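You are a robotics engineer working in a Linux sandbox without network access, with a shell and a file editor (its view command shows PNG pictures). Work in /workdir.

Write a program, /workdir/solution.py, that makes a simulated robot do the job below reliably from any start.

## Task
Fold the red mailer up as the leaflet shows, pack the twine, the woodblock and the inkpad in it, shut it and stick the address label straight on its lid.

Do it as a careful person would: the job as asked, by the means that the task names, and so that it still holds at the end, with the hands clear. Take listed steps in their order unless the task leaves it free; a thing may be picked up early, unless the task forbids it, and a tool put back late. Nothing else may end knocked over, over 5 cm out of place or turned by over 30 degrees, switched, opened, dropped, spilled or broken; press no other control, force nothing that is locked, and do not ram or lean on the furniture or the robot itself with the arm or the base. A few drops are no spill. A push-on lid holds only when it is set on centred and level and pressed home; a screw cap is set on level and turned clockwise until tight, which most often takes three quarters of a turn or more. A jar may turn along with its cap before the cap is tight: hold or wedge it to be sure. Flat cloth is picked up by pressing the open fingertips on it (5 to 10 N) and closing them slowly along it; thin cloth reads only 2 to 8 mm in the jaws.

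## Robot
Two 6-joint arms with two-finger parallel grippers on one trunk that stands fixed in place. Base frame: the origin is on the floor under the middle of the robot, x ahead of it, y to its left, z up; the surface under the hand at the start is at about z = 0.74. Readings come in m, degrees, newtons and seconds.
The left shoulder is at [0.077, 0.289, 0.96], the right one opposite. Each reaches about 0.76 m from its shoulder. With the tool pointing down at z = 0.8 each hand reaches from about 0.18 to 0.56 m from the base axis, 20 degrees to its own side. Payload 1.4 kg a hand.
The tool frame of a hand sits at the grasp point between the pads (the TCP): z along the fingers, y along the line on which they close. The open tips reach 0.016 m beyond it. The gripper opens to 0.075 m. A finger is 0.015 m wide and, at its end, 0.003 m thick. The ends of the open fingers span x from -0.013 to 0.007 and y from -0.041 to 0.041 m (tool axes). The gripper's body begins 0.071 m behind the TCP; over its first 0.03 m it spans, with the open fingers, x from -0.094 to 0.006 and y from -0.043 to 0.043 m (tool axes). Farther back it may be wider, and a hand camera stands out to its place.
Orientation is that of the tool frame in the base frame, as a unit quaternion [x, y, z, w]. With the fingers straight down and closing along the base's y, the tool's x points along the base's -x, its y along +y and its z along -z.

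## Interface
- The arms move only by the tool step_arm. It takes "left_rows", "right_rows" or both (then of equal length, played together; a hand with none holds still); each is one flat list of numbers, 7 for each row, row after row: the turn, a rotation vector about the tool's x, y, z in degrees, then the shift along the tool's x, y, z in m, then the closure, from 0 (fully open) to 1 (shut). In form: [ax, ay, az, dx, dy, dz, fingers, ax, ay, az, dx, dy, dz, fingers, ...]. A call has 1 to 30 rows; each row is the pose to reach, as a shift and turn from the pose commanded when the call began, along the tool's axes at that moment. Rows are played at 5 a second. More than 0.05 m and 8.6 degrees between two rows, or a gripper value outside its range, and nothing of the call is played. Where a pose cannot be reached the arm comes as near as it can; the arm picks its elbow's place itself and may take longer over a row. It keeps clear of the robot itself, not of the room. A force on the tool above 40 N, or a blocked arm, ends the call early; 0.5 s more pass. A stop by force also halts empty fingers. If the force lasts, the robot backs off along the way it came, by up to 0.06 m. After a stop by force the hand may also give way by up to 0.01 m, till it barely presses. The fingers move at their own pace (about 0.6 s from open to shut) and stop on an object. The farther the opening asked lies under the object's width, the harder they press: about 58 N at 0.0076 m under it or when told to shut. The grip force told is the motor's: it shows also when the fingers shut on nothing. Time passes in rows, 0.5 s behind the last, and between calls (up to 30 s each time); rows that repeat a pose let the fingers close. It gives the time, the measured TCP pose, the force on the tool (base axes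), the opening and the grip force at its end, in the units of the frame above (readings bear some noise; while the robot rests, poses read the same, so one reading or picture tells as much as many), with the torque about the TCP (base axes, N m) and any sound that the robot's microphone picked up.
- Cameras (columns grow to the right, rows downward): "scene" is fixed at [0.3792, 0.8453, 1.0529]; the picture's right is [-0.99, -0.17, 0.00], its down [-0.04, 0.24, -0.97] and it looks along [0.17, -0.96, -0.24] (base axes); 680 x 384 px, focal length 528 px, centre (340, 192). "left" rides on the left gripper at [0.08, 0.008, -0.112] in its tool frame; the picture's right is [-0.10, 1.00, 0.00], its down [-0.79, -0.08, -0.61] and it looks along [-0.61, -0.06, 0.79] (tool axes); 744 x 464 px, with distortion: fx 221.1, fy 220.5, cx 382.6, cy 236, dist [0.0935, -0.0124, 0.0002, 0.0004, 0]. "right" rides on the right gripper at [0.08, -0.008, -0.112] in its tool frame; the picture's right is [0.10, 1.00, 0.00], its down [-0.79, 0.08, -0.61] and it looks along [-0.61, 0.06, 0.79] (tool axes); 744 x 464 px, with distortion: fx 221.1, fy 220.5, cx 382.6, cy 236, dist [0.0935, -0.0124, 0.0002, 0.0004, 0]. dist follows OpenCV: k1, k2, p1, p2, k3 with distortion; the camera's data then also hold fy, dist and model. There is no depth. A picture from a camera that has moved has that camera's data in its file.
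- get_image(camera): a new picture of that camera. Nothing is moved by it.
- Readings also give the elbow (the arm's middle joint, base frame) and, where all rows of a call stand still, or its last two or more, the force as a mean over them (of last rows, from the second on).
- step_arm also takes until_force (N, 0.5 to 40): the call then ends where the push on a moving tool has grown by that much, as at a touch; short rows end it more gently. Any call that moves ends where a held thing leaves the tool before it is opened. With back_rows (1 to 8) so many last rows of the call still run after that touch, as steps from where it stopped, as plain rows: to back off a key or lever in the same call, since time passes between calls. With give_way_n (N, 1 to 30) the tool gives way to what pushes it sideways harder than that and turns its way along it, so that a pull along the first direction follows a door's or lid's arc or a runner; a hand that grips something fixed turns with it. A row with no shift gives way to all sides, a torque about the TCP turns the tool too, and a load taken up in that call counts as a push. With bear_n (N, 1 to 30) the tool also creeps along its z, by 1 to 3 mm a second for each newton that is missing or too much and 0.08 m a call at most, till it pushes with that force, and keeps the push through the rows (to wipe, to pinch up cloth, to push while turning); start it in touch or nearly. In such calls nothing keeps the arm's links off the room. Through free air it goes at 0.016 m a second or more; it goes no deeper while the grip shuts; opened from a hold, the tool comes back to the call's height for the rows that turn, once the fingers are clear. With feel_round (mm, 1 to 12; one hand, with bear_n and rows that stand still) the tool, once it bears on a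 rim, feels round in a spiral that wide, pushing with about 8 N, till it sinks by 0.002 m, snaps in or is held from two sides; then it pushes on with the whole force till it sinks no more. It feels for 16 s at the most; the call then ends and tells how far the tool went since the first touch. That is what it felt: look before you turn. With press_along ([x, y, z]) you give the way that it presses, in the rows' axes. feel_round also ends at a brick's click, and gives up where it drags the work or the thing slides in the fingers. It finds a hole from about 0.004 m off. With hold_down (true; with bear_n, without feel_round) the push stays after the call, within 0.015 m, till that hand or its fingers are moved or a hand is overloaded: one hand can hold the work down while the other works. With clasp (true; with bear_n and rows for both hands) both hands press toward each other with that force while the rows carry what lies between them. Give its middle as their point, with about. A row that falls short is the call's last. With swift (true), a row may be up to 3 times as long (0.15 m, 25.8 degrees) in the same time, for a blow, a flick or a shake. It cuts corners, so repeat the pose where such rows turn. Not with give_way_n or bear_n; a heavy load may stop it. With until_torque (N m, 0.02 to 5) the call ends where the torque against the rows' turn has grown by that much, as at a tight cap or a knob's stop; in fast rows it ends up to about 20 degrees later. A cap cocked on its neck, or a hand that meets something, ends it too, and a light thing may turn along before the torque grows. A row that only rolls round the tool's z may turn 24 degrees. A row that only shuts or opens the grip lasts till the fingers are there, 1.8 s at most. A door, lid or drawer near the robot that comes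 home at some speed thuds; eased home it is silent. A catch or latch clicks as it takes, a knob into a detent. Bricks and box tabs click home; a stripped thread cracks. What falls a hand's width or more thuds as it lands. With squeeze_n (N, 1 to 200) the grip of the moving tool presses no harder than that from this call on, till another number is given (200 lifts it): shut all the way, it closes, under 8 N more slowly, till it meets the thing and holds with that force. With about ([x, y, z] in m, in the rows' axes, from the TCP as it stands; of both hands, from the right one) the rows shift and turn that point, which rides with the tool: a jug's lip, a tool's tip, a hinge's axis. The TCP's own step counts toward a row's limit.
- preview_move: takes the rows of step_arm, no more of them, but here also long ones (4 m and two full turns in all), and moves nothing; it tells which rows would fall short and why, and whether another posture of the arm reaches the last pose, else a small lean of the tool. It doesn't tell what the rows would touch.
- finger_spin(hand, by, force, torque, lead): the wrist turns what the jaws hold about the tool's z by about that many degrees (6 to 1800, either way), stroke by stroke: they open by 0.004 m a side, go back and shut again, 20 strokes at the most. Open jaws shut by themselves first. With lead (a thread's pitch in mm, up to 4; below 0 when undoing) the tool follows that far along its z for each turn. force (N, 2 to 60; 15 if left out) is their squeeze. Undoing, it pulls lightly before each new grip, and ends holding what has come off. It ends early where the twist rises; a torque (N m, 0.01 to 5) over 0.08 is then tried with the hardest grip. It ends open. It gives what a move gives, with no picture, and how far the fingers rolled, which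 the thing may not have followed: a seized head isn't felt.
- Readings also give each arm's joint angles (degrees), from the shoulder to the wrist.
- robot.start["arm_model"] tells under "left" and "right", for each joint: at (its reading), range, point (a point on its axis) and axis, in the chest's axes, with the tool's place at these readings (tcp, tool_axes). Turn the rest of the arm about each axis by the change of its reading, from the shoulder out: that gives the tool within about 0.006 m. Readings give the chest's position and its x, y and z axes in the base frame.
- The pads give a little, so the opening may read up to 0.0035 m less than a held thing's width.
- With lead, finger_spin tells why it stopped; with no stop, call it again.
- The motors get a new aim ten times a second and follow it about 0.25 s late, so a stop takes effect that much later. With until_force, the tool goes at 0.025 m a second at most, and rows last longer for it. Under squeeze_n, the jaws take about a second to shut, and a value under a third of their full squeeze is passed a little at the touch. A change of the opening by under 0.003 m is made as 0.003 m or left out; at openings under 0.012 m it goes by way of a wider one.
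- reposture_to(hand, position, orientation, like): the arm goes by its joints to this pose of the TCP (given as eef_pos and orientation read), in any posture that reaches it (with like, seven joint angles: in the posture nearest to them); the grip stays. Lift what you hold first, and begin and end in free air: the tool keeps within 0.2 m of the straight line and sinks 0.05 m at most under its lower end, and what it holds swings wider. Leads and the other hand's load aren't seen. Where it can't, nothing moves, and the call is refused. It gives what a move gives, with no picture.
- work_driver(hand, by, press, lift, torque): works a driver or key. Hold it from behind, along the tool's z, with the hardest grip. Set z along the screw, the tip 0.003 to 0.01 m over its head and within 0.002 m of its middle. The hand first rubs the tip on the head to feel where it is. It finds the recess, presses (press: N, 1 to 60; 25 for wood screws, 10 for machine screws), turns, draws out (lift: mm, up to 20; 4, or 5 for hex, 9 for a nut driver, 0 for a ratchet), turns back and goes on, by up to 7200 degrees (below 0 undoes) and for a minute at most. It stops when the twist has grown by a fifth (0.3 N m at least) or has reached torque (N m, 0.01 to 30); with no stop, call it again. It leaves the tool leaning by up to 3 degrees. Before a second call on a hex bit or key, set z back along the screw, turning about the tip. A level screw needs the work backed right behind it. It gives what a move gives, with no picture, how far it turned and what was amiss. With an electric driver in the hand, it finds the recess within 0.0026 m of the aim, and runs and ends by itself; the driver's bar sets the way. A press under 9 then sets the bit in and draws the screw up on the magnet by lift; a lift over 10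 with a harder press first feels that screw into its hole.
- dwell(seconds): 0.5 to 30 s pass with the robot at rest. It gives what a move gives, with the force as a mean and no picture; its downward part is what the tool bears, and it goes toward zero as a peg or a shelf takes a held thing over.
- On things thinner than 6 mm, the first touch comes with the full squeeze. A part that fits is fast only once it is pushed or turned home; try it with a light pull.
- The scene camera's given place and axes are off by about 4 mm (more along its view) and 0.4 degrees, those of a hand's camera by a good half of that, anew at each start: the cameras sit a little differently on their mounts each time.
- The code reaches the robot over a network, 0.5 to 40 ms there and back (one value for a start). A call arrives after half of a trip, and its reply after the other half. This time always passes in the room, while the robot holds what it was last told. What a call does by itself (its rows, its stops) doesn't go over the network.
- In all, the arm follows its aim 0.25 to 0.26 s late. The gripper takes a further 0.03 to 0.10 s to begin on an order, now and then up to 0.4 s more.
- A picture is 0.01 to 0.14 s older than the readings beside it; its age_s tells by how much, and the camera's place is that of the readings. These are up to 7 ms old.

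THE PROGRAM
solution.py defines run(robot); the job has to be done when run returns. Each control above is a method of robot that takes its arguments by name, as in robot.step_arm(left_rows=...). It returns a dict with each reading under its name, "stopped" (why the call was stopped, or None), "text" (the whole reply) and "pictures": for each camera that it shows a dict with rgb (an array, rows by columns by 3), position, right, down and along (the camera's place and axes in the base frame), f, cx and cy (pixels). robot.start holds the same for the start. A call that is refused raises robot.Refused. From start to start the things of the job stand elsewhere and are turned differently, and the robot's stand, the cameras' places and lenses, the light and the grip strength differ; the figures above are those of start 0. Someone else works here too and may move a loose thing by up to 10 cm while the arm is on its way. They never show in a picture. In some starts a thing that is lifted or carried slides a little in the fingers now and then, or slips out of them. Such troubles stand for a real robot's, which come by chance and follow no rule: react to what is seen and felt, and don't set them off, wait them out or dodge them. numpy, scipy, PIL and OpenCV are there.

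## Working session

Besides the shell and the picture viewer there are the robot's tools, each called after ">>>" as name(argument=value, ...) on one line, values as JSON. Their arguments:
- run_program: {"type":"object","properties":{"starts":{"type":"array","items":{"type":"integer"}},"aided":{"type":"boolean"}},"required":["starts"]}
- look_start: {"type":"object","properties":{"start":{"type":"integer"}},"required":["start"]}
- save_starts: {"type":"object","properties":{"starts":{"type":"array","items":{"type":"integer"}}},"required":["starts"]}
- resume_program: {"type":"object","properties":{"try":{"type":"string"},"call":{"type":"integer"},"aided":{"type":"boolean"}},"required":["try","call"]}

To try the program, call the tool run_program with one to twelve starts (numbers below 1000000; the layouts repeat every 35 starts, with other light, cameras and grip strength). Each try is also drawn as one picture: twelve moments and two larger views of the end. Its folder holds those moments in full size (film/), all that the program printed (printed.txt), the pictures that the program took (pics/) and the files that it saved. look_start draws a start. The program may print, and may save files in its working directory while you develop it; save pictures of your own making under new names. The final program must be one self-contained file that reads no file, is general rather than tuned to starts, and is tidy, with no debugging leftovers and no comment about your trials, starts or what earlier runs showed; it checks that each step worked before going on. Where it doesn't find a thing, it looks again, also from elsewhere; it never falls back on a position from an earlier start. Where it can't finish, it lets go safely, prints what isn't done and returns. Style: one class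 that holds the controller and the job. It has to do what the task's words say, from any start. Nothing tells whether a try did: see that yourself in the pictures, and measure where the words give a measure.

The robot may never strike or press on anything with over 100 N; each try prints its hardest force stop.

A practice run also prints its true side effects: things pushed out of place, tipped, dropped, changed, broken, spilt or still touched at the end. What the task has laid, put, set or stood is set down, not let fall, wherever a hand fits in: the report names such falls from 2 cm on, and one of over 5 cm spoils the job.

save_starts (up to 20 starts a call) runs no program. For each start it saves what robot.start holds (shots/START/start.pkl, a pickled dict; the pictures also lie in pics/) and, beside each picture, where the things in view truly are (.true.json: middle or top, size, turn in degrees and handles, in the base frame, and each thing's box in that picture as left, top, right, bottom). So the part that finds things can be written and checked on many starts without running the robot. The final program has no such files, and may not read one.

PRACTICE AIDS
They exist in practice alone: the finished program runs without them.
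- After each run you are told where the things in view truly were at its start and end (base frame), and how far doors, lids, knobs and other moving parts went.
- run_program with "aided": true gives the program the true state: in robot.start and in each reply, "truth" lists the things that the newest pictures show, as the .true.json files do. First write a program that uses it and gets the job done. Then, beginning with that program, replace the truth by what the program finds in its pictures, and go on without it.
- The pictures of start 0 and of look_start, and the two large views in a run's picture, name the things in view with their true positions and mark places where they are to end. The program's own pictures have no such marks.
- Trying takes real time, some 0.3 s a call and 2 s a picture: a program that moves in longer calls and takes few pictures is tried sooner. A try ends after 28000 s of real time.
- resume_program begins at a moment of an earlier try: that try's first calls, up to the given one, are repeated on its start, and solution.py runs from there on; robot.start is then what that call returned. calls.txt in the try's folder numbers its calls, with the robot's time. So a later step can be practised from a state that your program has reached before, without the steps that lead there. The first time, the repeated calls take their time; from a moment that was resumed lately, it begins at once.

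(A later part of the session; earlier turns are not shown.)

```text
truly, at the start (base frame, m): red mailer middle [0.471, -0.14, 0.741], turned 129.0 degrees; twine middle [0.429, 0.228, 0.749], turned -64.0 degrees; red mailer inside top [0.468, -0.142, 0.743], turned 129.0 degrees; woodblock middle [0.536, 0.137, 0.749], turned 140.0 degrees; inkpad middle [0.382, 0.133, 0.749], turned 113.0 degrees; address label middle [0.593, -0.436, 0.815], turned -78.0 degrees; red mailer lid middle [0.339, -0.246, 0.741], turned to -0.0 degrees (shut 90.0, open 0.0); red mailer right lid wing middle [0.277, -0.17, 0.741], turned to 0.0 degrees (shut 90.0, open 0.0); red mailer back wall middle [0.405, -0.194, 0.741], turned to -0.0 degrees (shut 90.0, open 0.0); red mailer tuck flap middle [0.277, -0.296, 0.741], turned to -0.0 degrees (shut 90.0, open 0.0); red mailer right back ear middle [0.337, -0.107, 0.741], turned to 0.0 degrees (shut 90.0, open 0.0); red mailer left lid wing middle [0.4, -0.323, 0.741], turned to 0.0 degrees (shut 90.0, open 0.0); red mailer left back ear middle [0.475, -0.278, 0.741], turned to 0.0 degrees (shut 90.0, open 0.0); red mailer right outer wall middle [0.398, -0.048, 0.741], turned to -0.0 degrees (shut 90.0, open 0.0); red mailer right wall top middle [0.377, -0.023, 0.741], turned to 0.0 degrees (shut 90.0, open 0.0); red mailer left outer wall middle [0.545, -0.231, 0.741], turned to -0.0 degrees (shut 90.0, open 0.0)
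truly, at the end (base frame, m): address label middle [0.45, -0.008, 0.799], turned -49.0 degrees; red mailer left wall top middle [0.381, 0.068, 0.8], turned to 85.6 degrees (shut 90.0, open 0.0); red mailer left outer wall middle [0.379, 0.07, 0.771], turned to 89.5 degrees (shut 90.0, open 0.0); red mailer left inner wall middle [0.383, 0.065, 0.772], turned to 93.7 degrees (shut 90.0, open 0.0); red mailer front wall middle [0.395, -0.034, 0.77], turned to 89.4 degrees (shut 90.0, open 0.0); red mailer right wall top middle [0.494, -0.06, 0.8], turned to 80.3 degrees (shut 90.0, open 0.0); red mailer right outer wall middle [0.496, -0.063, 0.771], turned to 89.6 degrees (shut 90.0, open 0.0); label feeder middle [0.635, -0.427, 0.777], turned -78.0 degrees; red mailer lid middle [0.438, 0.004, 0.797], turned to 91.5 degrees (shut 90.0, open 0.0); folded red t-shirt middle [0.445, -0.695, 0.771], turned -89.0 degrees; folded red t-shirt middle [0.455, -0.691, 0.75], turned -91.0 degrees
truly, parts that move: red mailer lid turns from 90 (shut) to 0 (open) degrees: -0 at the start, -33.5 to 91.5 on the way, 91.5 at the end; red mailer right lid wing turns from 90 (shut) to 0 (open) degrees: 0 at the start, -1.5 to 172 on the way, 101.9 at the end; red mailer back wall turns from 90 (shut) to 0 (open) degrees: -0 at the start, -0.1 to 150.3 on the way, 90.9 at the end; red mailer tuck flap turns from 90 (shut) to 0 (open) degrees: -0 at the start, -19.3 to 116 on the way, 88 at the end; red mailer right back ear turns from 90 (shut) to 0 (open) degrees: 0 at the start, -34.2 to 156.8 on the way, 89.5 at the end; red mailer left lid wing turns from 90 (shut) to 0 (open) degrees: 0 at the start, 0 to 172 on the way, 103.2 at the end; red mailer left back ear turns from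 90 (shut) to 0 (open) degrees: 0 at the start, -13.3 to 172 on the way, 89.5 at the end; red mailer right outer wall turns from 90 (shut) to 0 (open) degrees: -0 at the start, -0.1 to 90.5 on the way, 89.6 at the end

start 111: the program ran to its end; ended at 803 s after 510 calls; force stops 0; side effects: none; picture: runs/085_start111/film.png
truly, at the start (base frame, m): red mailer middle [0.377, -0.02, 0.741], turned 124.0 degrees; twine middle [0.586, 0.315, 0.749], turned -79.0 degrees; red mailer inside top [0.374, -0.022, 0.743], turned 124.0 degrees; woodblock middle [0.352, 0.272, 0.749], turned 63.0 degrees; inkpad middle [0.459, 0.26, 0.749], turned -124.0 degrees; address label middle [0.297, -0.332, 0.815], turned -124.0 degrees; red mailer lid middle [0.237, -0.116, 0.741], turned to -0.0 degrees (shut 90.0, open 0.0); red mailer back wall middle [0.307, -0.068, 0.741], turned to -0.0 degrees (shut 90.0, open 0.0); red mailer right inner wall middle [0.275, 0.13, 0.741], turned to 0.0 degrees (shut 90.0, open 0.0); red mailer right wall top middle [0.293, 0.104, 0.741], turned to 0.0 degrees (shut 90.0, open 0.0); red mailer right front ear middle [0.385, 0.118, 0.741], turned to -0.0 degrees (shut 90.0, open 0.0); red mailer left lid wing middle [0.292, -0.197, 0.741], turned to 0.0 degrees (shut 90.0, open 0.0); red mailer right lid wing middle [0.181, -0.035, 0.741], turned to 0.0 degrees (shut 90.0, open 0.0); red mailer tuck flap middle [0.171, -0.161, 0.741], turned to -0.0 degrees (shut 90.0, open 0.0); red mailer left back ear middle [0.37, -0.158, 0.741], turned to 0.0 degrees (shut 90.0, open 0.0); red mailer right back ear middle [0.246, 0.023, 0.741], turned to 0.0 degrees (shut 90.0, open 0.0)
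truly, at the end (base frame, m): address label middle [0.446, -0.04, 0.799], turned -94.0 degrees; label feeder middle [0.315, -0.344, 0.777], turned -123.0 degrees; red mailer right wall top middle [0.438, -0.106, 0.8], turned to 81.3 degrees (shut 90.0, open 0.0); folded red t-shirt middle [0.395, -0.595, 0.771], turned -89.0 degrees; red mailer right outer wall middle [0.437, -0.11, 0.771], turned to 89.6 degrees (shut 90.0, open 0.0); folded red t-shirt middle [0.405, -0.591, 0.75], turned -91.0 degrees; red mailer left outer wall middle [0.452, 0.067, 0.771], turned to 89.5 degrees (shut 90.0, open 0.0); red mailer front wall middle [0.388, -0.017, 0.77], turned to 89.4 degrees (shut 90.0, open 0.0); red mailer lid middle [0.445, -0.021, 0.797], turned to 91.5 degrees (shut 90.0, open 0.0)
truly, parts that move: red mailer lid turns from 90 (shut) to 0 (open) degrees: -0 at the start, -41.9 to 91.5 on the way, 91.5 at the end; red mailer back wall turns from 90 (shut) to 0 (open) degrees: -0 at the start, -0.1 to 156.3 on the way, 90.9 at the end; red mailer right inner wall turns from 90 (shut) to 0 (open) degrees: 0 at the start, 0 to 109.2 on the way, 97.9 at the end; red mailer right wall top turns from 90 (shut) to 0 (open) degrees: 0 at the start, 0 to 99.4 on the way, 81.3 at the end; red mailer right front ear turns from 90 (shut) to 0 (open) degrees: -0 at the start, -46 to 164.9 on the way, 89.5 at the end; red mailer left lid wing turns from 90 (shut) to 0 (open) degrees: 0 at the start, 0 to 172 on the way, 103.3 at the end; red mailer right lid wing turns from 90 (shut) to 0 (open) degrees: 0 at the start, -1.2 to 172 on the way, 101.9 at the end; red mailer tuck flap turns from 90 (shut) to 0 (open) degrees: -0 at the start, -16 to 116 on the way, 88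 at the end

start 113: the program ran to its end; ended at 844 s after 546 calls; force stops 0; side effects: none; picture: runs/085_start113/film.png
truly, at the start (base frame, m): red mailer middle [0.47, -0.073, 0.741], turned -114.0 degrees; twine middle [0.405, 0.149, 0.749], turned -34.0 degrees; red mailer inside top [0.474, -0.075, 0.743], turned -114.0 degrees; woodblock middle [0.574, 0.284, 0.749], turned -128.0 degrees; inkpad middle [0.771, 0.209, 0.749], turned 106.0 degrees; address label middle [0.646, -0.359, 0.815], turned -66.0 degrees; red mailer right inner wall middle [0.397, -0.24, 0.741], turned to 0.0 degrees (shut 90.0, open 0.0); red mailer right wall top middle [0.409, -0.21, 0.741], turned to 0.0 degrees (shut 90.0, open 0.0); red mailer right outer wall middle [0.423, -0.181, 0.741], turned to -0.0 degrees (shut 90.0, open 0.0); folded red t-shirt middle [0.545, -0.644, 0.771], turned -89.0 degrees; red mailer right front ear middle [0.349, -0.14, 0.741], turned to -0.0 degrees (shut 90.0, open 0.0); folded red t-shirt middle [0.555, -0.64, 0.75], turned -91.0 degrees; red mailer right back ear middle [0.503, -0.208, 0.741], turned to 0.0 degrees (shut 90.0, open 0.0)
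truly, at the end (base frame, m): address label middle [0.454, -0.013, 0.799], turned -51.0 degrees; red mailer left wall top middle [0.387, 0.065, 0.8], turned to 85.4 degrees (shut 90.0, open 0.0); red mailer left outer wall middle [0.385, 0.068, 0.771], turned to 89.5 degrees (shut 90.0, open 0.0); red mailer left inner wall middle [0.389, 0.062, 0.772], turned to 93.9 degrees (shut 90.0, open 0.0); red mailer front wall middle [0.396, -0.037, 0.77], turned to 89.4 degrees (shut 90.0, open 0.0); red mailer right wall top middle [0.494, -0.067, 0.8], turned to 81.7 degrees (shut 90.0, open 0.0); red mailer right outer wall middle [0.496, -0.07, 0.771], turned to 89.6 degrees (shut 90.0, open 0.0); red mailer lid middle [0.441, 0.0, 0.797], turned to 91.5 degrees (shut 90.0, open 0.0); label feeder middle [0.685, -0.342, 0.777], turned -66.0 degrees; folded red t-shirt middle [0.545, -0.644, 0.771], turned -89.0 degrees; folded red t-shirt middle [0.555, -0.64, 0.75], turned -91.0 degrees
truly, parts that move: red mailer right inner wall turns from 90 (shut) to 0 (open) degrees: 0 at the start, 0 to 109 on the way, 97.5 at the end; red mailer right wall top turns from 90 (shut) to 0 (open) degrees: 0 at the start, -0.2 to 99 on the way, 81.7 at the end; red mailer right outer wall turns from 90 (shut) to 0 (open) degrees: -0 at the start, -0 to 90.4 on the way, 89.6 at the end; red mailer right front ear turns from 90 (shut) to 0 (open) degrees: -0 at the start, -47.2 to 160.6 on the way, 89.5 at the end; red mailer right back ear turns from 90 (shut) to 0 (open) degrees: 0 at the start, -50.5 to 166.1 on the way, 89.5 at the end; red mailer left front ear turns from 90 (shut) to 0 (open) degrees: -0 at the start, -47.2 to 166.2 on the way, 89.5 at the end; red mailer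 left inner wall turns from 90 (shut) to 0 (open) degrees: 0 at the start, 0 to 109.9 on the way, 93.9 at the end; red mailer left wall top turns from 90 (shut) to 0 (open) degrees: 0 at the start, 0 to 99.2 on the way, 85.4 at the end

start 114: the program ran to its end; ended at 608 s after 386 calls; force stops 0; side effects: none; picture: runs/085_start114/film.png
truly, at the start (base frame, m): red mailer middle [0.548, -0.07, 0.741], turned 115.0 degrees; twine middle [0.733, 0.188, 0.749], turned -88.0 degrees; red mailer inside top [0.544, -0.072, 0.743], turned 115.0 degrees; woodblock middle [0.604, 0.172, 0.749], turned 47.0 degrees; inkpad middle [0.401, 0.165, 0.749], turned -62.0 degrees; address label middle [0.442, -0.442, 0.815], turned -129.0 degrees; red mailer tuck flap middle [0.321, -0.174, 0.741], turned to -0.0 degrees (shut 90.0, open 0.0); red mailer left lid wing middle [0.434, -0.23, 0.741], turned to 0.0 degrees (shut 90.0, open 0.0); red mailer lid middle [0.394, -0.141, 0.741], turned to -0.0 degrees (shut 90.0, open 0.0); red mailer back wall middle [0.47, -0.106, 0.741], turned to -0.0 degrees (shut 90.0, open 0.0); red mailer left back ear middle [0.517, -0.205, 0.741], turned to 0.0 degrees (shut 90.0, open 0.0); red mailer right lid wing middle [0.352, -0.052, 0.741], turned to 0.0 degrees (shut 90.0, open 0.0); red mailer right back ear middle [0.425, -0.005, 0.741], turned to 0.0 degrees (shut 90.0, open 0.0); red mailer left outer wall middle [0.597, -0.177, 0.741], turned to -0.0 degrees (shut 90.0, open 0.0); red mailer left wall top middle [0.61, -0.206, 0.741], turned to 0.0 degrees (shut 90.0, open 0.0); label feeder middle [0.475, -0.469, 0.777], turned -129.0 degrees
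truly, at the end (base frame, m): red mailer middle [0.447, 0.016, 0.741], turned -100.0 degrees; twine middle [0.466, -0.007, 0.752], turned -98.0 degrees; red mailer inside top [0.451, 0.015, 0.743], turned -100.0 degrees; woodblock middle [0.481, 0.198, 0.749], turned 60.0 degrees; inkpad middle [0.544, 0.258, 0.749], turned -61.0 degrees; address label middle [0.442, -0.442, 0.815], turned -129.0 degrees; red mailer right wall top middle [0.432, -0.068, 0.8], turned to 82.9 degrees (shut 90.0, open 0.0); red mailer right lid wing middle [0.501, -0.094, 0.853], turned to -0.0 degrees (shut 90.0, open 0.0); red mailer right outer wall middle [0.431, -0.072, 0.771], turned to 89.6 degrees (shut 90.0, open 0.0); red mailer right inner wall middle [0.433, -0.065, 0.772], turned to 96.4 degrees (shut 90.0, open 0.0); red mailer right front ear middle [0.401, -0.063, 0.769], turned to 89.5 degrees (shut 90.0, open 0.0); red mailer lid middle [0.518, 0.003, 0.852], turned to -15.3 degrees (shut 90.0, open 0.0); red mailer front wall middle [0.392, 0.026, 0.77], turned to 90.0 degrees (shut 90.0, open 0.0); red mailer tuck flap middle [0.54, -0.001, 0.929], turned to 1.0 degrees (shut 90.0, open 0.0); red mailer back wall middle [0.503, 0.005, 0.771], turned to 89.2 degrees (shut 90.0, open 0.0); red mailer left wall top middle [0.462, 0.099, 0.8], turned to 84.4 degrees (shut 90.0, open 0.0)
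truly, parts that move: red mailer tuck flap turns from 90 (shut) to 0 (open) degrees: -0 at the start, -18.4 to 31.3 on the way, 1 at the end; red mailer left lid wing turns from 90 (shut) to 0 (open) degrees: 0 at the start, 0 to 0.1 on the way, 0.1 at the end; red mailer lid turns from 90 (shut) to 0 (open) degrees: -0 at the start, -39.6 to 10.1 on the way, -15.3 at the end; red mailer back wall turns from 90 (shut) to 0 (open) degrees: -0 at the start, -0.1 to 154.6 on the way, 89.2 at the end; red mailer left back ear turns from 90 (shut) to 0 (open) degrees: 0 at the start, -50.9 to 167.5 on the way, 89.5 at the end; red mailer right lid wing turns from 90 (shut) to 0 (open) degrees: 0 at the start, -1.1 to 0.3 on the way, -0 at the end; red mailer right back ear turns from 90 (shut) to 0 (open) degrees: 0 at the start, -50.9 to 167.1 on the way, 89.5 at the end; red mailer left outer wall turns from 90 (shut) to 0 (open) degrees: -0 at the start, -0.1 to 90.5 on the way, 89.5 at the end

start 117: the program ran to its end; ended at 848 s after 542 calls; force stops 0; side effects: none; picture: runs/085_start117/film.png
truly, at the start (base frame, m): red mailer middle [0.381, -0.043, 0.741], turned 157.0 degrees; twine middle [0.504, 0.132, 0.749], turned -179.0 degrees; red mailer inside top [0.38, -0.047, 0.743], turned 157.0 degrees; woodblock middle [0.327, 0.229, 0.749], turned 2.0 degrees; inkpad middle [0.477, 0.212, 0.749], turned -24.0 degrees; address label middle [0.514, -0.404, 0.815], turned -116.0 degrees; red mailer lid middle [0.314, -0.199, 0.741], turned to -0.0 degrees (shut 90.0, open 0.0); red mailer back wall middle [0.348, -0.122, 0.741], turned to -0.0 degrees (shut 90.0, open 0.0); red mailer right lid wing middle [0.224, -0.161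, 0.741], turned to 0.0 degrees (shut 90.0, open 0.0); red mailer right back ear middle [0.247, -0.077, 0.741], turned to 0.0 degrees (shut 90.0, open 0.0); red mailer tuck flap middle [0.283, -0.272, 0.741], turned to -0.0 degrees (shut 90.0, open 0.0); red mailer left lid wing middle [0.404, -0.238, 0.741], turned to 0.0 degrees (shut 90.0, open 0.0); red mailer left back ear middle [0.449, -0.164, 0.741], turned to 0.0 degrees (shut 90.0, open 0.0); red mailer right outer wall middle [0.273, 0.003, 0.741], turned to -0.0 degrees (shut 90.0, open 0.0); red mailer right wall top middle [0.244, 0.016, 0.741], turned to -0.0 degrees (shut 90.0, open 0.0); red mailer left outer wall middle [0.489, -0.09, 0.741], turned to -0.0 degrees (shut 90.0, open 0.0)
truly, at the end (base frame, m): address label middle [0.448, -0.014, 0.799], turned -54.0 degrees; label feeder middle [0.553, -0.423, 0.777], turned -116.0 degrees; red mailer left wall top middle [0.388, 0.065, 0.8], turned to 86.3 degrees (shut 90.0, open 0.0); red mailer left outer wall middle [0.386, 0.068, 0.771], turned to 89.5 degrees (shut 90.0, open 0.0); red mailer left inner wall middle [0.39, 0.062, 0.771], turned to 92.9 degrees (shut 90.0, open 0.0); red mailer right wall top middle [0.489, -0.072, 0.8], turned to 78.8 degrees (shut 90.0, open 0.0); red mailer front wall middle [0.393, -0.037, 0.77], turned to 89.4 degrees (shut 90.0, open 0.0); red mailer right outer wall middle [0.491, -0.074, 0.771], turned to 89.6 degrees (shut 90.0, open 0.0); red mailer lid middle [0.439, -0.003, 0.797], turned to 91.5 degrees (shut 90.0, open 0.0); folded red t-shirt middle [0.395, -0.695, 0.771], turned -89.0 degrees; folded red t-shirt middle [0.405, -0.691, 0.75], turned -91.0 degrees
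truly, parts that move: red mailer lid turns from 90 (shut) to 0 (open) degrees: -0 at the start, -32.7 to 91.5 on the way, 91.5 at the end; red mailer back wall turns from 90 (shut) to 0 (open) degrees: -0 at the start, -0.1 to 150 on the way, 90.9 at the end; red mailer right lid wing turns from 90 (shut) to 0 (open) degrees: 0 at the start, -1 to 172 on the way, 101.9 at the end; red mailer right back ear turns from 90 (shut) to 0 (open) degrees: 0 at the start, -33.1 to 154.7 on the way, 89.5 at the end; red mailer tuck flap turns from 90 (shut) to 0 (open) degrees: -0 at the start, -18.7 to 116 on the way, 88 at the end; red mailer left lid wing turns from 90 (shut) to 0 (open) degrees: 0 at the start, 0 to 172 on the way, 103.3 at the end; red mailer left back ear turns from 90 (shut) to 0 (open) degrees: 0 at the start, -12.8 to 172 on the way, 89.5 at the end; red mailer right outer wall turns from 90 (shut) to 0 (open) degrees: -0 at the start, -0 to 90.5 on the way, 89.6 at the end

start 118: the program ran to its end; ended at 806 s after 519 calls; force stops 0; side effects: none; picture: runs/085_start118/film.png
truly, at the start (base frame, m): red mailer middle [0.286, -0.145, 0.741], turned -119.0 degrees; twine middle [0.538, -0.024, 0.749], turned -108.0 degrees; red mailer inside top [0.289, -0.147, 0.743], turned -119.0 degrees; woodblock middle [0.368, 0.106, 0.749], turned 52.0 degrees; inkpad middle [0.442, 0.084, 0.749], turned -92.0 degrees; address label middle [0.349, -0.437, 0.815], turned -123.0 degrees; red mailer left front ear middle [0.265, -0.009, 0.741], turned to -0.0 degrees (shut 90.0, open 0.0); red mailer left inner wall middle [0.373, 0.014, 0.741], turned to 0.0 degrees (shut 90.0, open 0.0); red mailer left wall top middle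 [0.358, -0.014, 0.741], turned to 0.0 degrees (shut 90.0, open 0.0); red mailer left outer wall middle [0.342, -0.042, 0.741], turned to -0.0 degrees (shut 90.0, open 0.0); red mailer back wall middle [0.361, -0.186, 0.741], turned to -0.0 degrees (shut 90.0, open 0.0); red mailer right back ear middle [0.307, -0.282, 0.741], turned to 0.0 degrees (shut 90.0, open 0.0); red mailer lid middle [0.435, -0.226, 0.741], turned to -0.0 degrees (shut 90.0, open 0.0); red mailer right lid wing middle [0.388, -0.313, 0.741], turned to 0.0 degrees (shut 90.0, open 0.0); red mailer front wall middle [0.211, -0.104, 0.741], turned to 0.0 degrees (shut 90.0, open 0.0); red mailer right outer wall middle [0.23, -0.248, 0.741], turned to -0.0 degrees (shut 90.0, open 0.0)
truly, at the end (base frame, m): address label middle [0.448, -0.036, 0.799], turned -92.0 degrees; label feeder middle [0.385, -0.461, 0.777], turned -123.0 degrees; red mailer right outer wall middle [0.445, -0.104, 0.771], turned to 89.6 degrees (shut 90.0, open 0.0); red mailer right inner wall middle [0.446, -0.097, 0.772], turned to 96.8 degrees (shut 90.0, open 0.0); red mailer left wall top middle [0.451, 0.07, 0.8], turned to 84.4 degrees (shut 90.0, open 0.0); red mailer left outer wall middle [0.451, 0.073, 0.771], turned to 89.5 degrees (shut 90.0, open 0.0); red mailer front wall middle [0.391, -0.014, 0.77], turned to 89.4 degrees (shut 90.0, open 0.0); red mailer lid middle [0.449, -0.015, 0.797], turned to 91.5 degrees (shut 90.0, open 0.0); leaflet middle [0.709, -0.303, 0.873], turned -105.0 degrees; folded red t-shirt middle [0.345, -0.745, 0.771], turned -89.0 degrees; folded red t-shirt middle [0.355, -0.741, 0.75], turned -91.0 degrees
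truly, parts that move: red mailer left front ear turns from 90 (shut) to 0 (open) degrees: -0 at the start, -9 to 162 on the way, 89.5 at the end; red mailer left inner wall turns from 90 (shut) to 0 (open) degrees: 0 at the start, 0 to 105 on the way, 94.9 at the end; red mailer left wall top turns from 90 (shut) to 0 (open) degrees: 0 at the start, 0 to 99.1 on the way, 84.4 at the end; red mailer left outer wall turns from 90 (shut) to 0 (open) degrees: -0 at the start, -0 to 90.4 on the way, 89.5 at the end; red mailer back wall turns from 90 (shut) to 0 (open) degrees: -0 at the start, -0.1 to 150.7 on the way, 90.9 at the end; red mailer right back ear turns from 90 (shut) to 0 (open) degrees: 0 at the start, -35.5 to 154.5 on the way, 89.5 at the end; red mailer lid turns from 90 (shut) to 0 (open) degrees: -0 at the start, -29.6 to 91.5 on the way, 91.5 at the end; red mailer right lid wing turns from 90 (shut) to 0 (open) degrees: 0 at the start, -2.2 to 172 on the way, 101.9 at the end

start 119: the program ran to its end; ended at 789 s after 499 calls; force stops 0; side effects: none; picture: runs/085_start119/film.png
truly, at the start (base frame, m): red mailer middle [0.479, -0.161, 0.741], turned -60.0 degrees; twine middle [0.353, 0.135, 0.749], turned -9.0 degrees; red mailer inside top [0.482, -0.159, 0.743], turned -60.0 degrees; woodblock middle [0.581, 0.107, 0.749], turned 179.0 degrees; inkpad middle [0.514, 0.105, 0.749], turned 143.0 degrees; address label middle [0.411, -0.543, 0.815], turned -88.0 degrees; red mailer front wall middle [0.405, -0.203, 0.741], turned to 0.0 degrees (shut 90.0, open 0.0); red mailer left front ear middle [0.351, -0.107, 0.741], turned to -0.0 degrees (shut 90.0, open 0.0); red mailer right front ear middle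 [0.46, -0.298, 0.741], turned to -0.0 degrees (shut 90.0, open 0.0); red mailer left outer wall middle [0.421, -0.059, 0.741], turned to -0.0 degrees (shut 90.0, open 0.0); red mailer right outer wall middle [0.537, -0.263, 0.741], turned to -0.0 degrees (shut 90.0, open 0.0); red mailer left wall top middle [0.405, -0.031, 0.741], turned to 0.0 degrees (shut 90.0, open 0.0); red mailer left inner wall middle [0.389, -0.003, 0.741], turned to 0.0 degrees (shut 90.0, open 0.0); red mailer right wall top middle [0.553, -0.291, 0.741], turned to 0.0 degrees (shut 90.0, open 0.0); red mailer back wall middle [0.553, -0.119, 0.741], turned to -0.0 degrees (shut 90.0, open 0.0); red mailer right inner wall middle [0.569, -0.319, 0.741], turned to 0.0 degrees (shut 90.0, open 0.0)
truly, at the end (base frame, m): address label middle [0.449, -0.011, 0.799], turned -52.0 degrees; label feeder middle [0.453, -0.541, 0.777], turned -88.0 degrees; red mailer left wall top middle [0.391, 0.069, 0.8], turned to 86.3 degrees (shut 90.0, open 0.0); red mailer left outer wall middle [0.389, 0.071, 0.771], turned to 89.5 degrees (shut 90.0, open 0.0); red mailer left inner wall middle [0.393, 0.066, 0.771], turned to 93.0 degrees (shut 90.0, open 0.0); red mailer front wall middle [0.398, -0.033, 0.77], turned to 89.4 degrees (shut 90.0, open 0.0); red mailer right wall top middle [0.495, -0.066, 0.8], turned to 83.8 degrees (shut 90.0, open 0.0); red mailer right outer wall middle [0.497, -0.069, 0.771], turned to 89.5 degrees (shut 90.0, open 0.0); red mailer lid middle [0.443, 0.002, 0.797], turned to 91.5 degrees (shut 90.0, open 0.0)
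truly, parts that move: red mailer front wall turns from 90 (shut) to 0 (open) degrees: 0 at the start, 0 to 154.5 on the way, 89.4 at the end; red mailer left front ear turns from 90 (shut) to 0 (open) degrees: -0 at the start, -49.9 to 166.6 on the way, 89.5 at the end; red mailer right front ear turns from 90 (shut) to 0 (open) degrees: -0 at the start, -49.9 to 165.9 on the way, 89.5 at the end; red mailer left outer wall turns from 90 (shut) to 0 (open) degrees: -0 at the start, -0 to 90.5 on the way, 89.5 at the end; red mailer right outer wall turns from 90 (shut) to 0 (open) degrees: -0 at the start, -0 to 90.5 on the way, 89.5 at the end; red mailer left wall top turns from 90 (shut) to 0 (open) degrees: 0 at the start, 0 to 99.1 on the way, 86.3 at the end; red mailer left inner wall turns from 90 (shut) to 0 (open) degrees: 0 at the start, 0 to 106.7 on the way, 93 at the end; red mailer right wall top turns from 90 (shut) to 0 (open) degrees: 0 at the start, 0 to 99.3 on the way, 83.8 at the end

start 120: the program ran to its end; ended at 830 s after 524 calls; force stops 0; side effects: none; picture: runs/085_start120/film.png
truly, at the start (base frame, m): red mailer middle [0.325, -0.111, 0.741], turned -71.0 degrees; twine middle [0.538, 0.232, 0.749], turned 7.0 degrees; red mailer inside top [0.329, -0.11, 0.743], turned -71.0 degrees; woodblock middle [0.221, 0.208, 0.749], turned -35.0 degrees; inkpad middle [0.409, 0.165, 0.749], turned -168.0 degrees; address label middle [0.356, -0.436, 0.815], turned -98.0 degrees; red mailer right outer wall middle [0.364, -0.222, 0.741], turned to -0.0 degrees (shut 90.0, open 0.0); red mailer left inner wall middle [0.265, 0.061, 0.741], turned to 0.0 degrees (shut 90.0, open 0.0); red mailer right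 wall top middle [0.375, -0.252, 0.741], turned to 0.0 degrees (shut 90.0, open 0.0); red mailer right back ear middle [0.441, -0.187, 0.741], turned to 0.0 degrees (shut 90.0, open 0.0); red mailer left wall top middle [0.276, 0.031, 0.741], turned to 0.0 degrees (shut 90.0, open 0.0); red mailer right front ear middle [0.282, -0.242, 0.741], turned to -0.0 degrees (shut 90.0, open 0.0); red mailer back wall middle [0.406, -0.083, 0.741], turned to -0.0 degrees (shut 90.0, open 0.0); red mailer left back ear middle [0.368, 0.021, 0.741], turned to 0.0 degrees (shut 90.0, open 0.0); red mailer right inner wall middle [0.385, -0.282, 0.741], turned to 0.0 degrees (shut 90.0, open 0.0); red mailer left outer wall middle [0.286, 0.0, 0.741], turned to -0.0 degrees (shut 90.0, open 0.0)
truly, at the end (base frame, m): address label middle [0.452, -0.016, 0.799], turned -53.0 degrees; label feeder middle [0.398, -0.442, 0.777], turned -98.0 degrees; red mailer left wall top middle [0.391, 0.068, 0.8], turned to 84.7 degrees (shut 90.0, open 0.0); red mailer left outer wall middle [0.389, 0.07, 0.771], turned to 89.6 degrees (shut 90.0, open 0.0); red mailer left inner wall middle [0.393, 0.065, 0.772], turned to 94.6 degrees (shut 90.0, open 0.0); folded red t-shirt middle [0.345, -0.645, 0.771], turned -89.0 degrees; folded red t-shirt middle [0.355, -0.641, 0.75], turned -91.0 degrees; red mailer front wall middle [0.397, -0.034, 0.77], turned to 89.4 degrees (shut 90.0, open 0.0); red mailer right wall top middle [0.494, -0.068, 0.8], turned to 79.6 degrees (shut 90.0, open 0.0); red mailer right outer wall middle [0.496, -0.07, 0.771], turned to 89.6 degrees (shut 90.0, open 0.0); red mailer lid middle [0.443, 0.0, 0.797], turned to 91.5 degrees (shut 90.0, open 0.0)
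truly, parts that move: red mailer right outer wall turns from 90 (shut) to 0 (open) degrees: -0 at the start, -0 to 90.5 on the way, 89.6 at the end; red mailer left inner wall turns from 90 (shut) to 0 (open) degrees: 0 at the start, 0 to 109.9 on the way, 94.6 at the end; red mailer right wall top turns from 90 (shut) to 0 (open) degrees: 0 at the start, 0 to 97.2 on the way, 79.6 at the end; red mailer right back ear turns from 90 (shut) to 0 (open) degrees: 0 at the start, -46.7 to 161.9 on the way, 89.5 at the end; red mailer left wall top turns from 90 (shut) to 0 (open) degrees: 0 at the start, 0 to 99.1 on the way, 84.7 at the end; red mailer right front ear turns from 90 (shut) to 0 (open) degrees: -0 at the start, -29.5 to 168.1 on the way, 89.5 at the end; red mailer back wall turns from 90 (shut) to 0 (open) degrees: -0 at the start, -0.1 to 153.8 on the way, 90.9 at the end; red mailer left back ear turns from 90 (shut) to 0 (open) degrees: 0 at the start, -46.7 to 172 on the way, 89.5 at the end

start 138: the program ran to its end; ended at 323 s after 222 calls; force stops 0; side effects: kit twine on the floor; kit stamp is still touched; picture: runs/085_start138/film.png
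truly, at the start (base frame, m): red mailer middle [0.284, -0.236, 0.741], turned -103.0 degrees; twine middle [0.422, 0.033, 0.749], turned 81.0 degrees; red mailer inside top [0.288, -0.237, 0.743], turned -103.0 degrees; woodblock middle [0.305, 0.047, 0.749], turned 85.0 degrees; inkpad middle [0.477, -0.094, 0.749], turned -172.0 degrees; address label middle [0.079, -0.589, 0.815], turned -140.0 degrees; red mailer left inner wall middle [0.325, -0.059, 0.741], turned to 0.0 degrees (shut 90.0, open 0.0); red mailer left wall top middle [0.318, -0.09, 0.741], turned to 0.0 degrees (shut 90.0, open 0.0); red mailer left front ear middle [0.227, -0.11, 0.741], turned to -0.0 degrees (shut 90.0, open 0.0); red mailer left outer wall middle [0.311, -0.122, 0.741], turned to -0.0 degrees (shut 90.0, open 0.0); red mailer left back ear middle [0.391, -0.148, 0.741], turned to 0.0 degrees (shut 90.0, open 0.0); red mailer right outer wall middle [0.258, -0.351, 0.741], turned to -0.0 degrees (shut 90.0, open 0.0); red mailer back wall middle [0.368, -0.256, 0.741], turned to -0.0 degrees (shut 90.0, open 0.0); red mailer right wall top middle [0.251, -0.382, 0.741], turned to 0.0 degrees (shut 90.0, open 0.0); red mailer front wall middle [0.201, -0.217, 0.741], turned to 0.0 degrees (shut 90.0, open 0.0); red mailer right back ear middle [0.342, -0.362, 0.741], turned to 0.0 degrees (shut 90.0, open 0.0)
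truly, at the end (base frame, m): red mailer middle [0.38, -0.14, 0.741], turned -3.0 degrees; red mailer inside top [0.38, -0.136, 0.743], turned -3.0 degrees; inkpad middle [0.246, -0.013, 0.749], turned 119.0 degrees; address label middle [0.079, -0.589, 0.815], turned -140.0 degrees; red mailer left front ear middle [0.268, -0.2, 0.769], turned to -18.5 degrees (shut 90.0, open 0.0); red mailer front wall middle [0.377, -0.198, 0.77], turned to 87.3 degrees (shut 90.0, open 0.0); red mailer left outer wall middle [0.262, -0.134, 0.742], turned to 0.0 degrees (shut 90.0, open 0.0); red mailer left wall top middle [0.23, -0.132, 0.742], turned to 0.0 degrees (shut 90.0, open 0.0); red mailer left lid wing middle [0.286, -0.051, 0.851], turned to 0.5 degrees (shut 90.0, open 0.0); red mailer left back ear middle [0.274, -0.069, 0.768], turned to -12.3 degrees (shut 90.0, open 0.0); red mailer lid middle [0.384, -0.056, 0.85], turned to -13.2 degrees (shut 90.0, open 0.0); red mailer back wall middle [0.383, -0.08, 0.77], turned to 82.0 degrees (shut 90.0, open 0.0); red mailer left inner wall middle [0.198, -0.131, 0.742], turned to -0.0 degrees (shut 90.0, open 0.0); red mailer right front ear middle [0.485, -0.212, 0.769], turned to -18.5 degrees (shut 90.0, open 0.0); red mailer tuck flap middle [0.386, -0.028, 0.925], turned to 1.5 degrees (shut 90.0, open 0.0); red mailer right lid wing middle [0.483, -0.061, 0.851], turned to -0.6 degrees (shut 90.0, open 0.0)
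truly, parts that move: red mailer left inner wall turns from 90 (shut) to 0 (open) degrees: 0 at the start, 0 to 0 on the way, -0 at the end; red mailer left wall top turns from 90 (shut) to 0 (open) degrees: 0 at the start, -0.2 to 0 on the way, 0 at the end; red mailer left front ear turns from 90 (shut) to 0 (open) degrees: -0 at the start, -44.4 to 0.2 on the way, -18.5 at the end; red mailer left outer wall turns from 90 (shut) to 0 (open) degrees: -0 at the start, -0 to 0.5 on the way, 0 at the end; red mailer left back ear turns from 90 (shut) to 0 (open) degrees: 0 at the start, -32.4 to 0.3 on the way, -12.3 at the end; red mailer right outer wall turns from 90 (shut) to 0 (open) degrees: -0 at the start, -0.1 to 0.2 on the way, 0.1 at the end; red mailer back wall turns from 90 (shut) to 0 (open) degrees: -0 at the start, -0.1 to 150 on the way, 82 at the end; red mailer right wall top turns from 90 (shut) to 0 (open) degrees: 0 at the start, 0 to 0.7 on the way, 0.4 at the end
```

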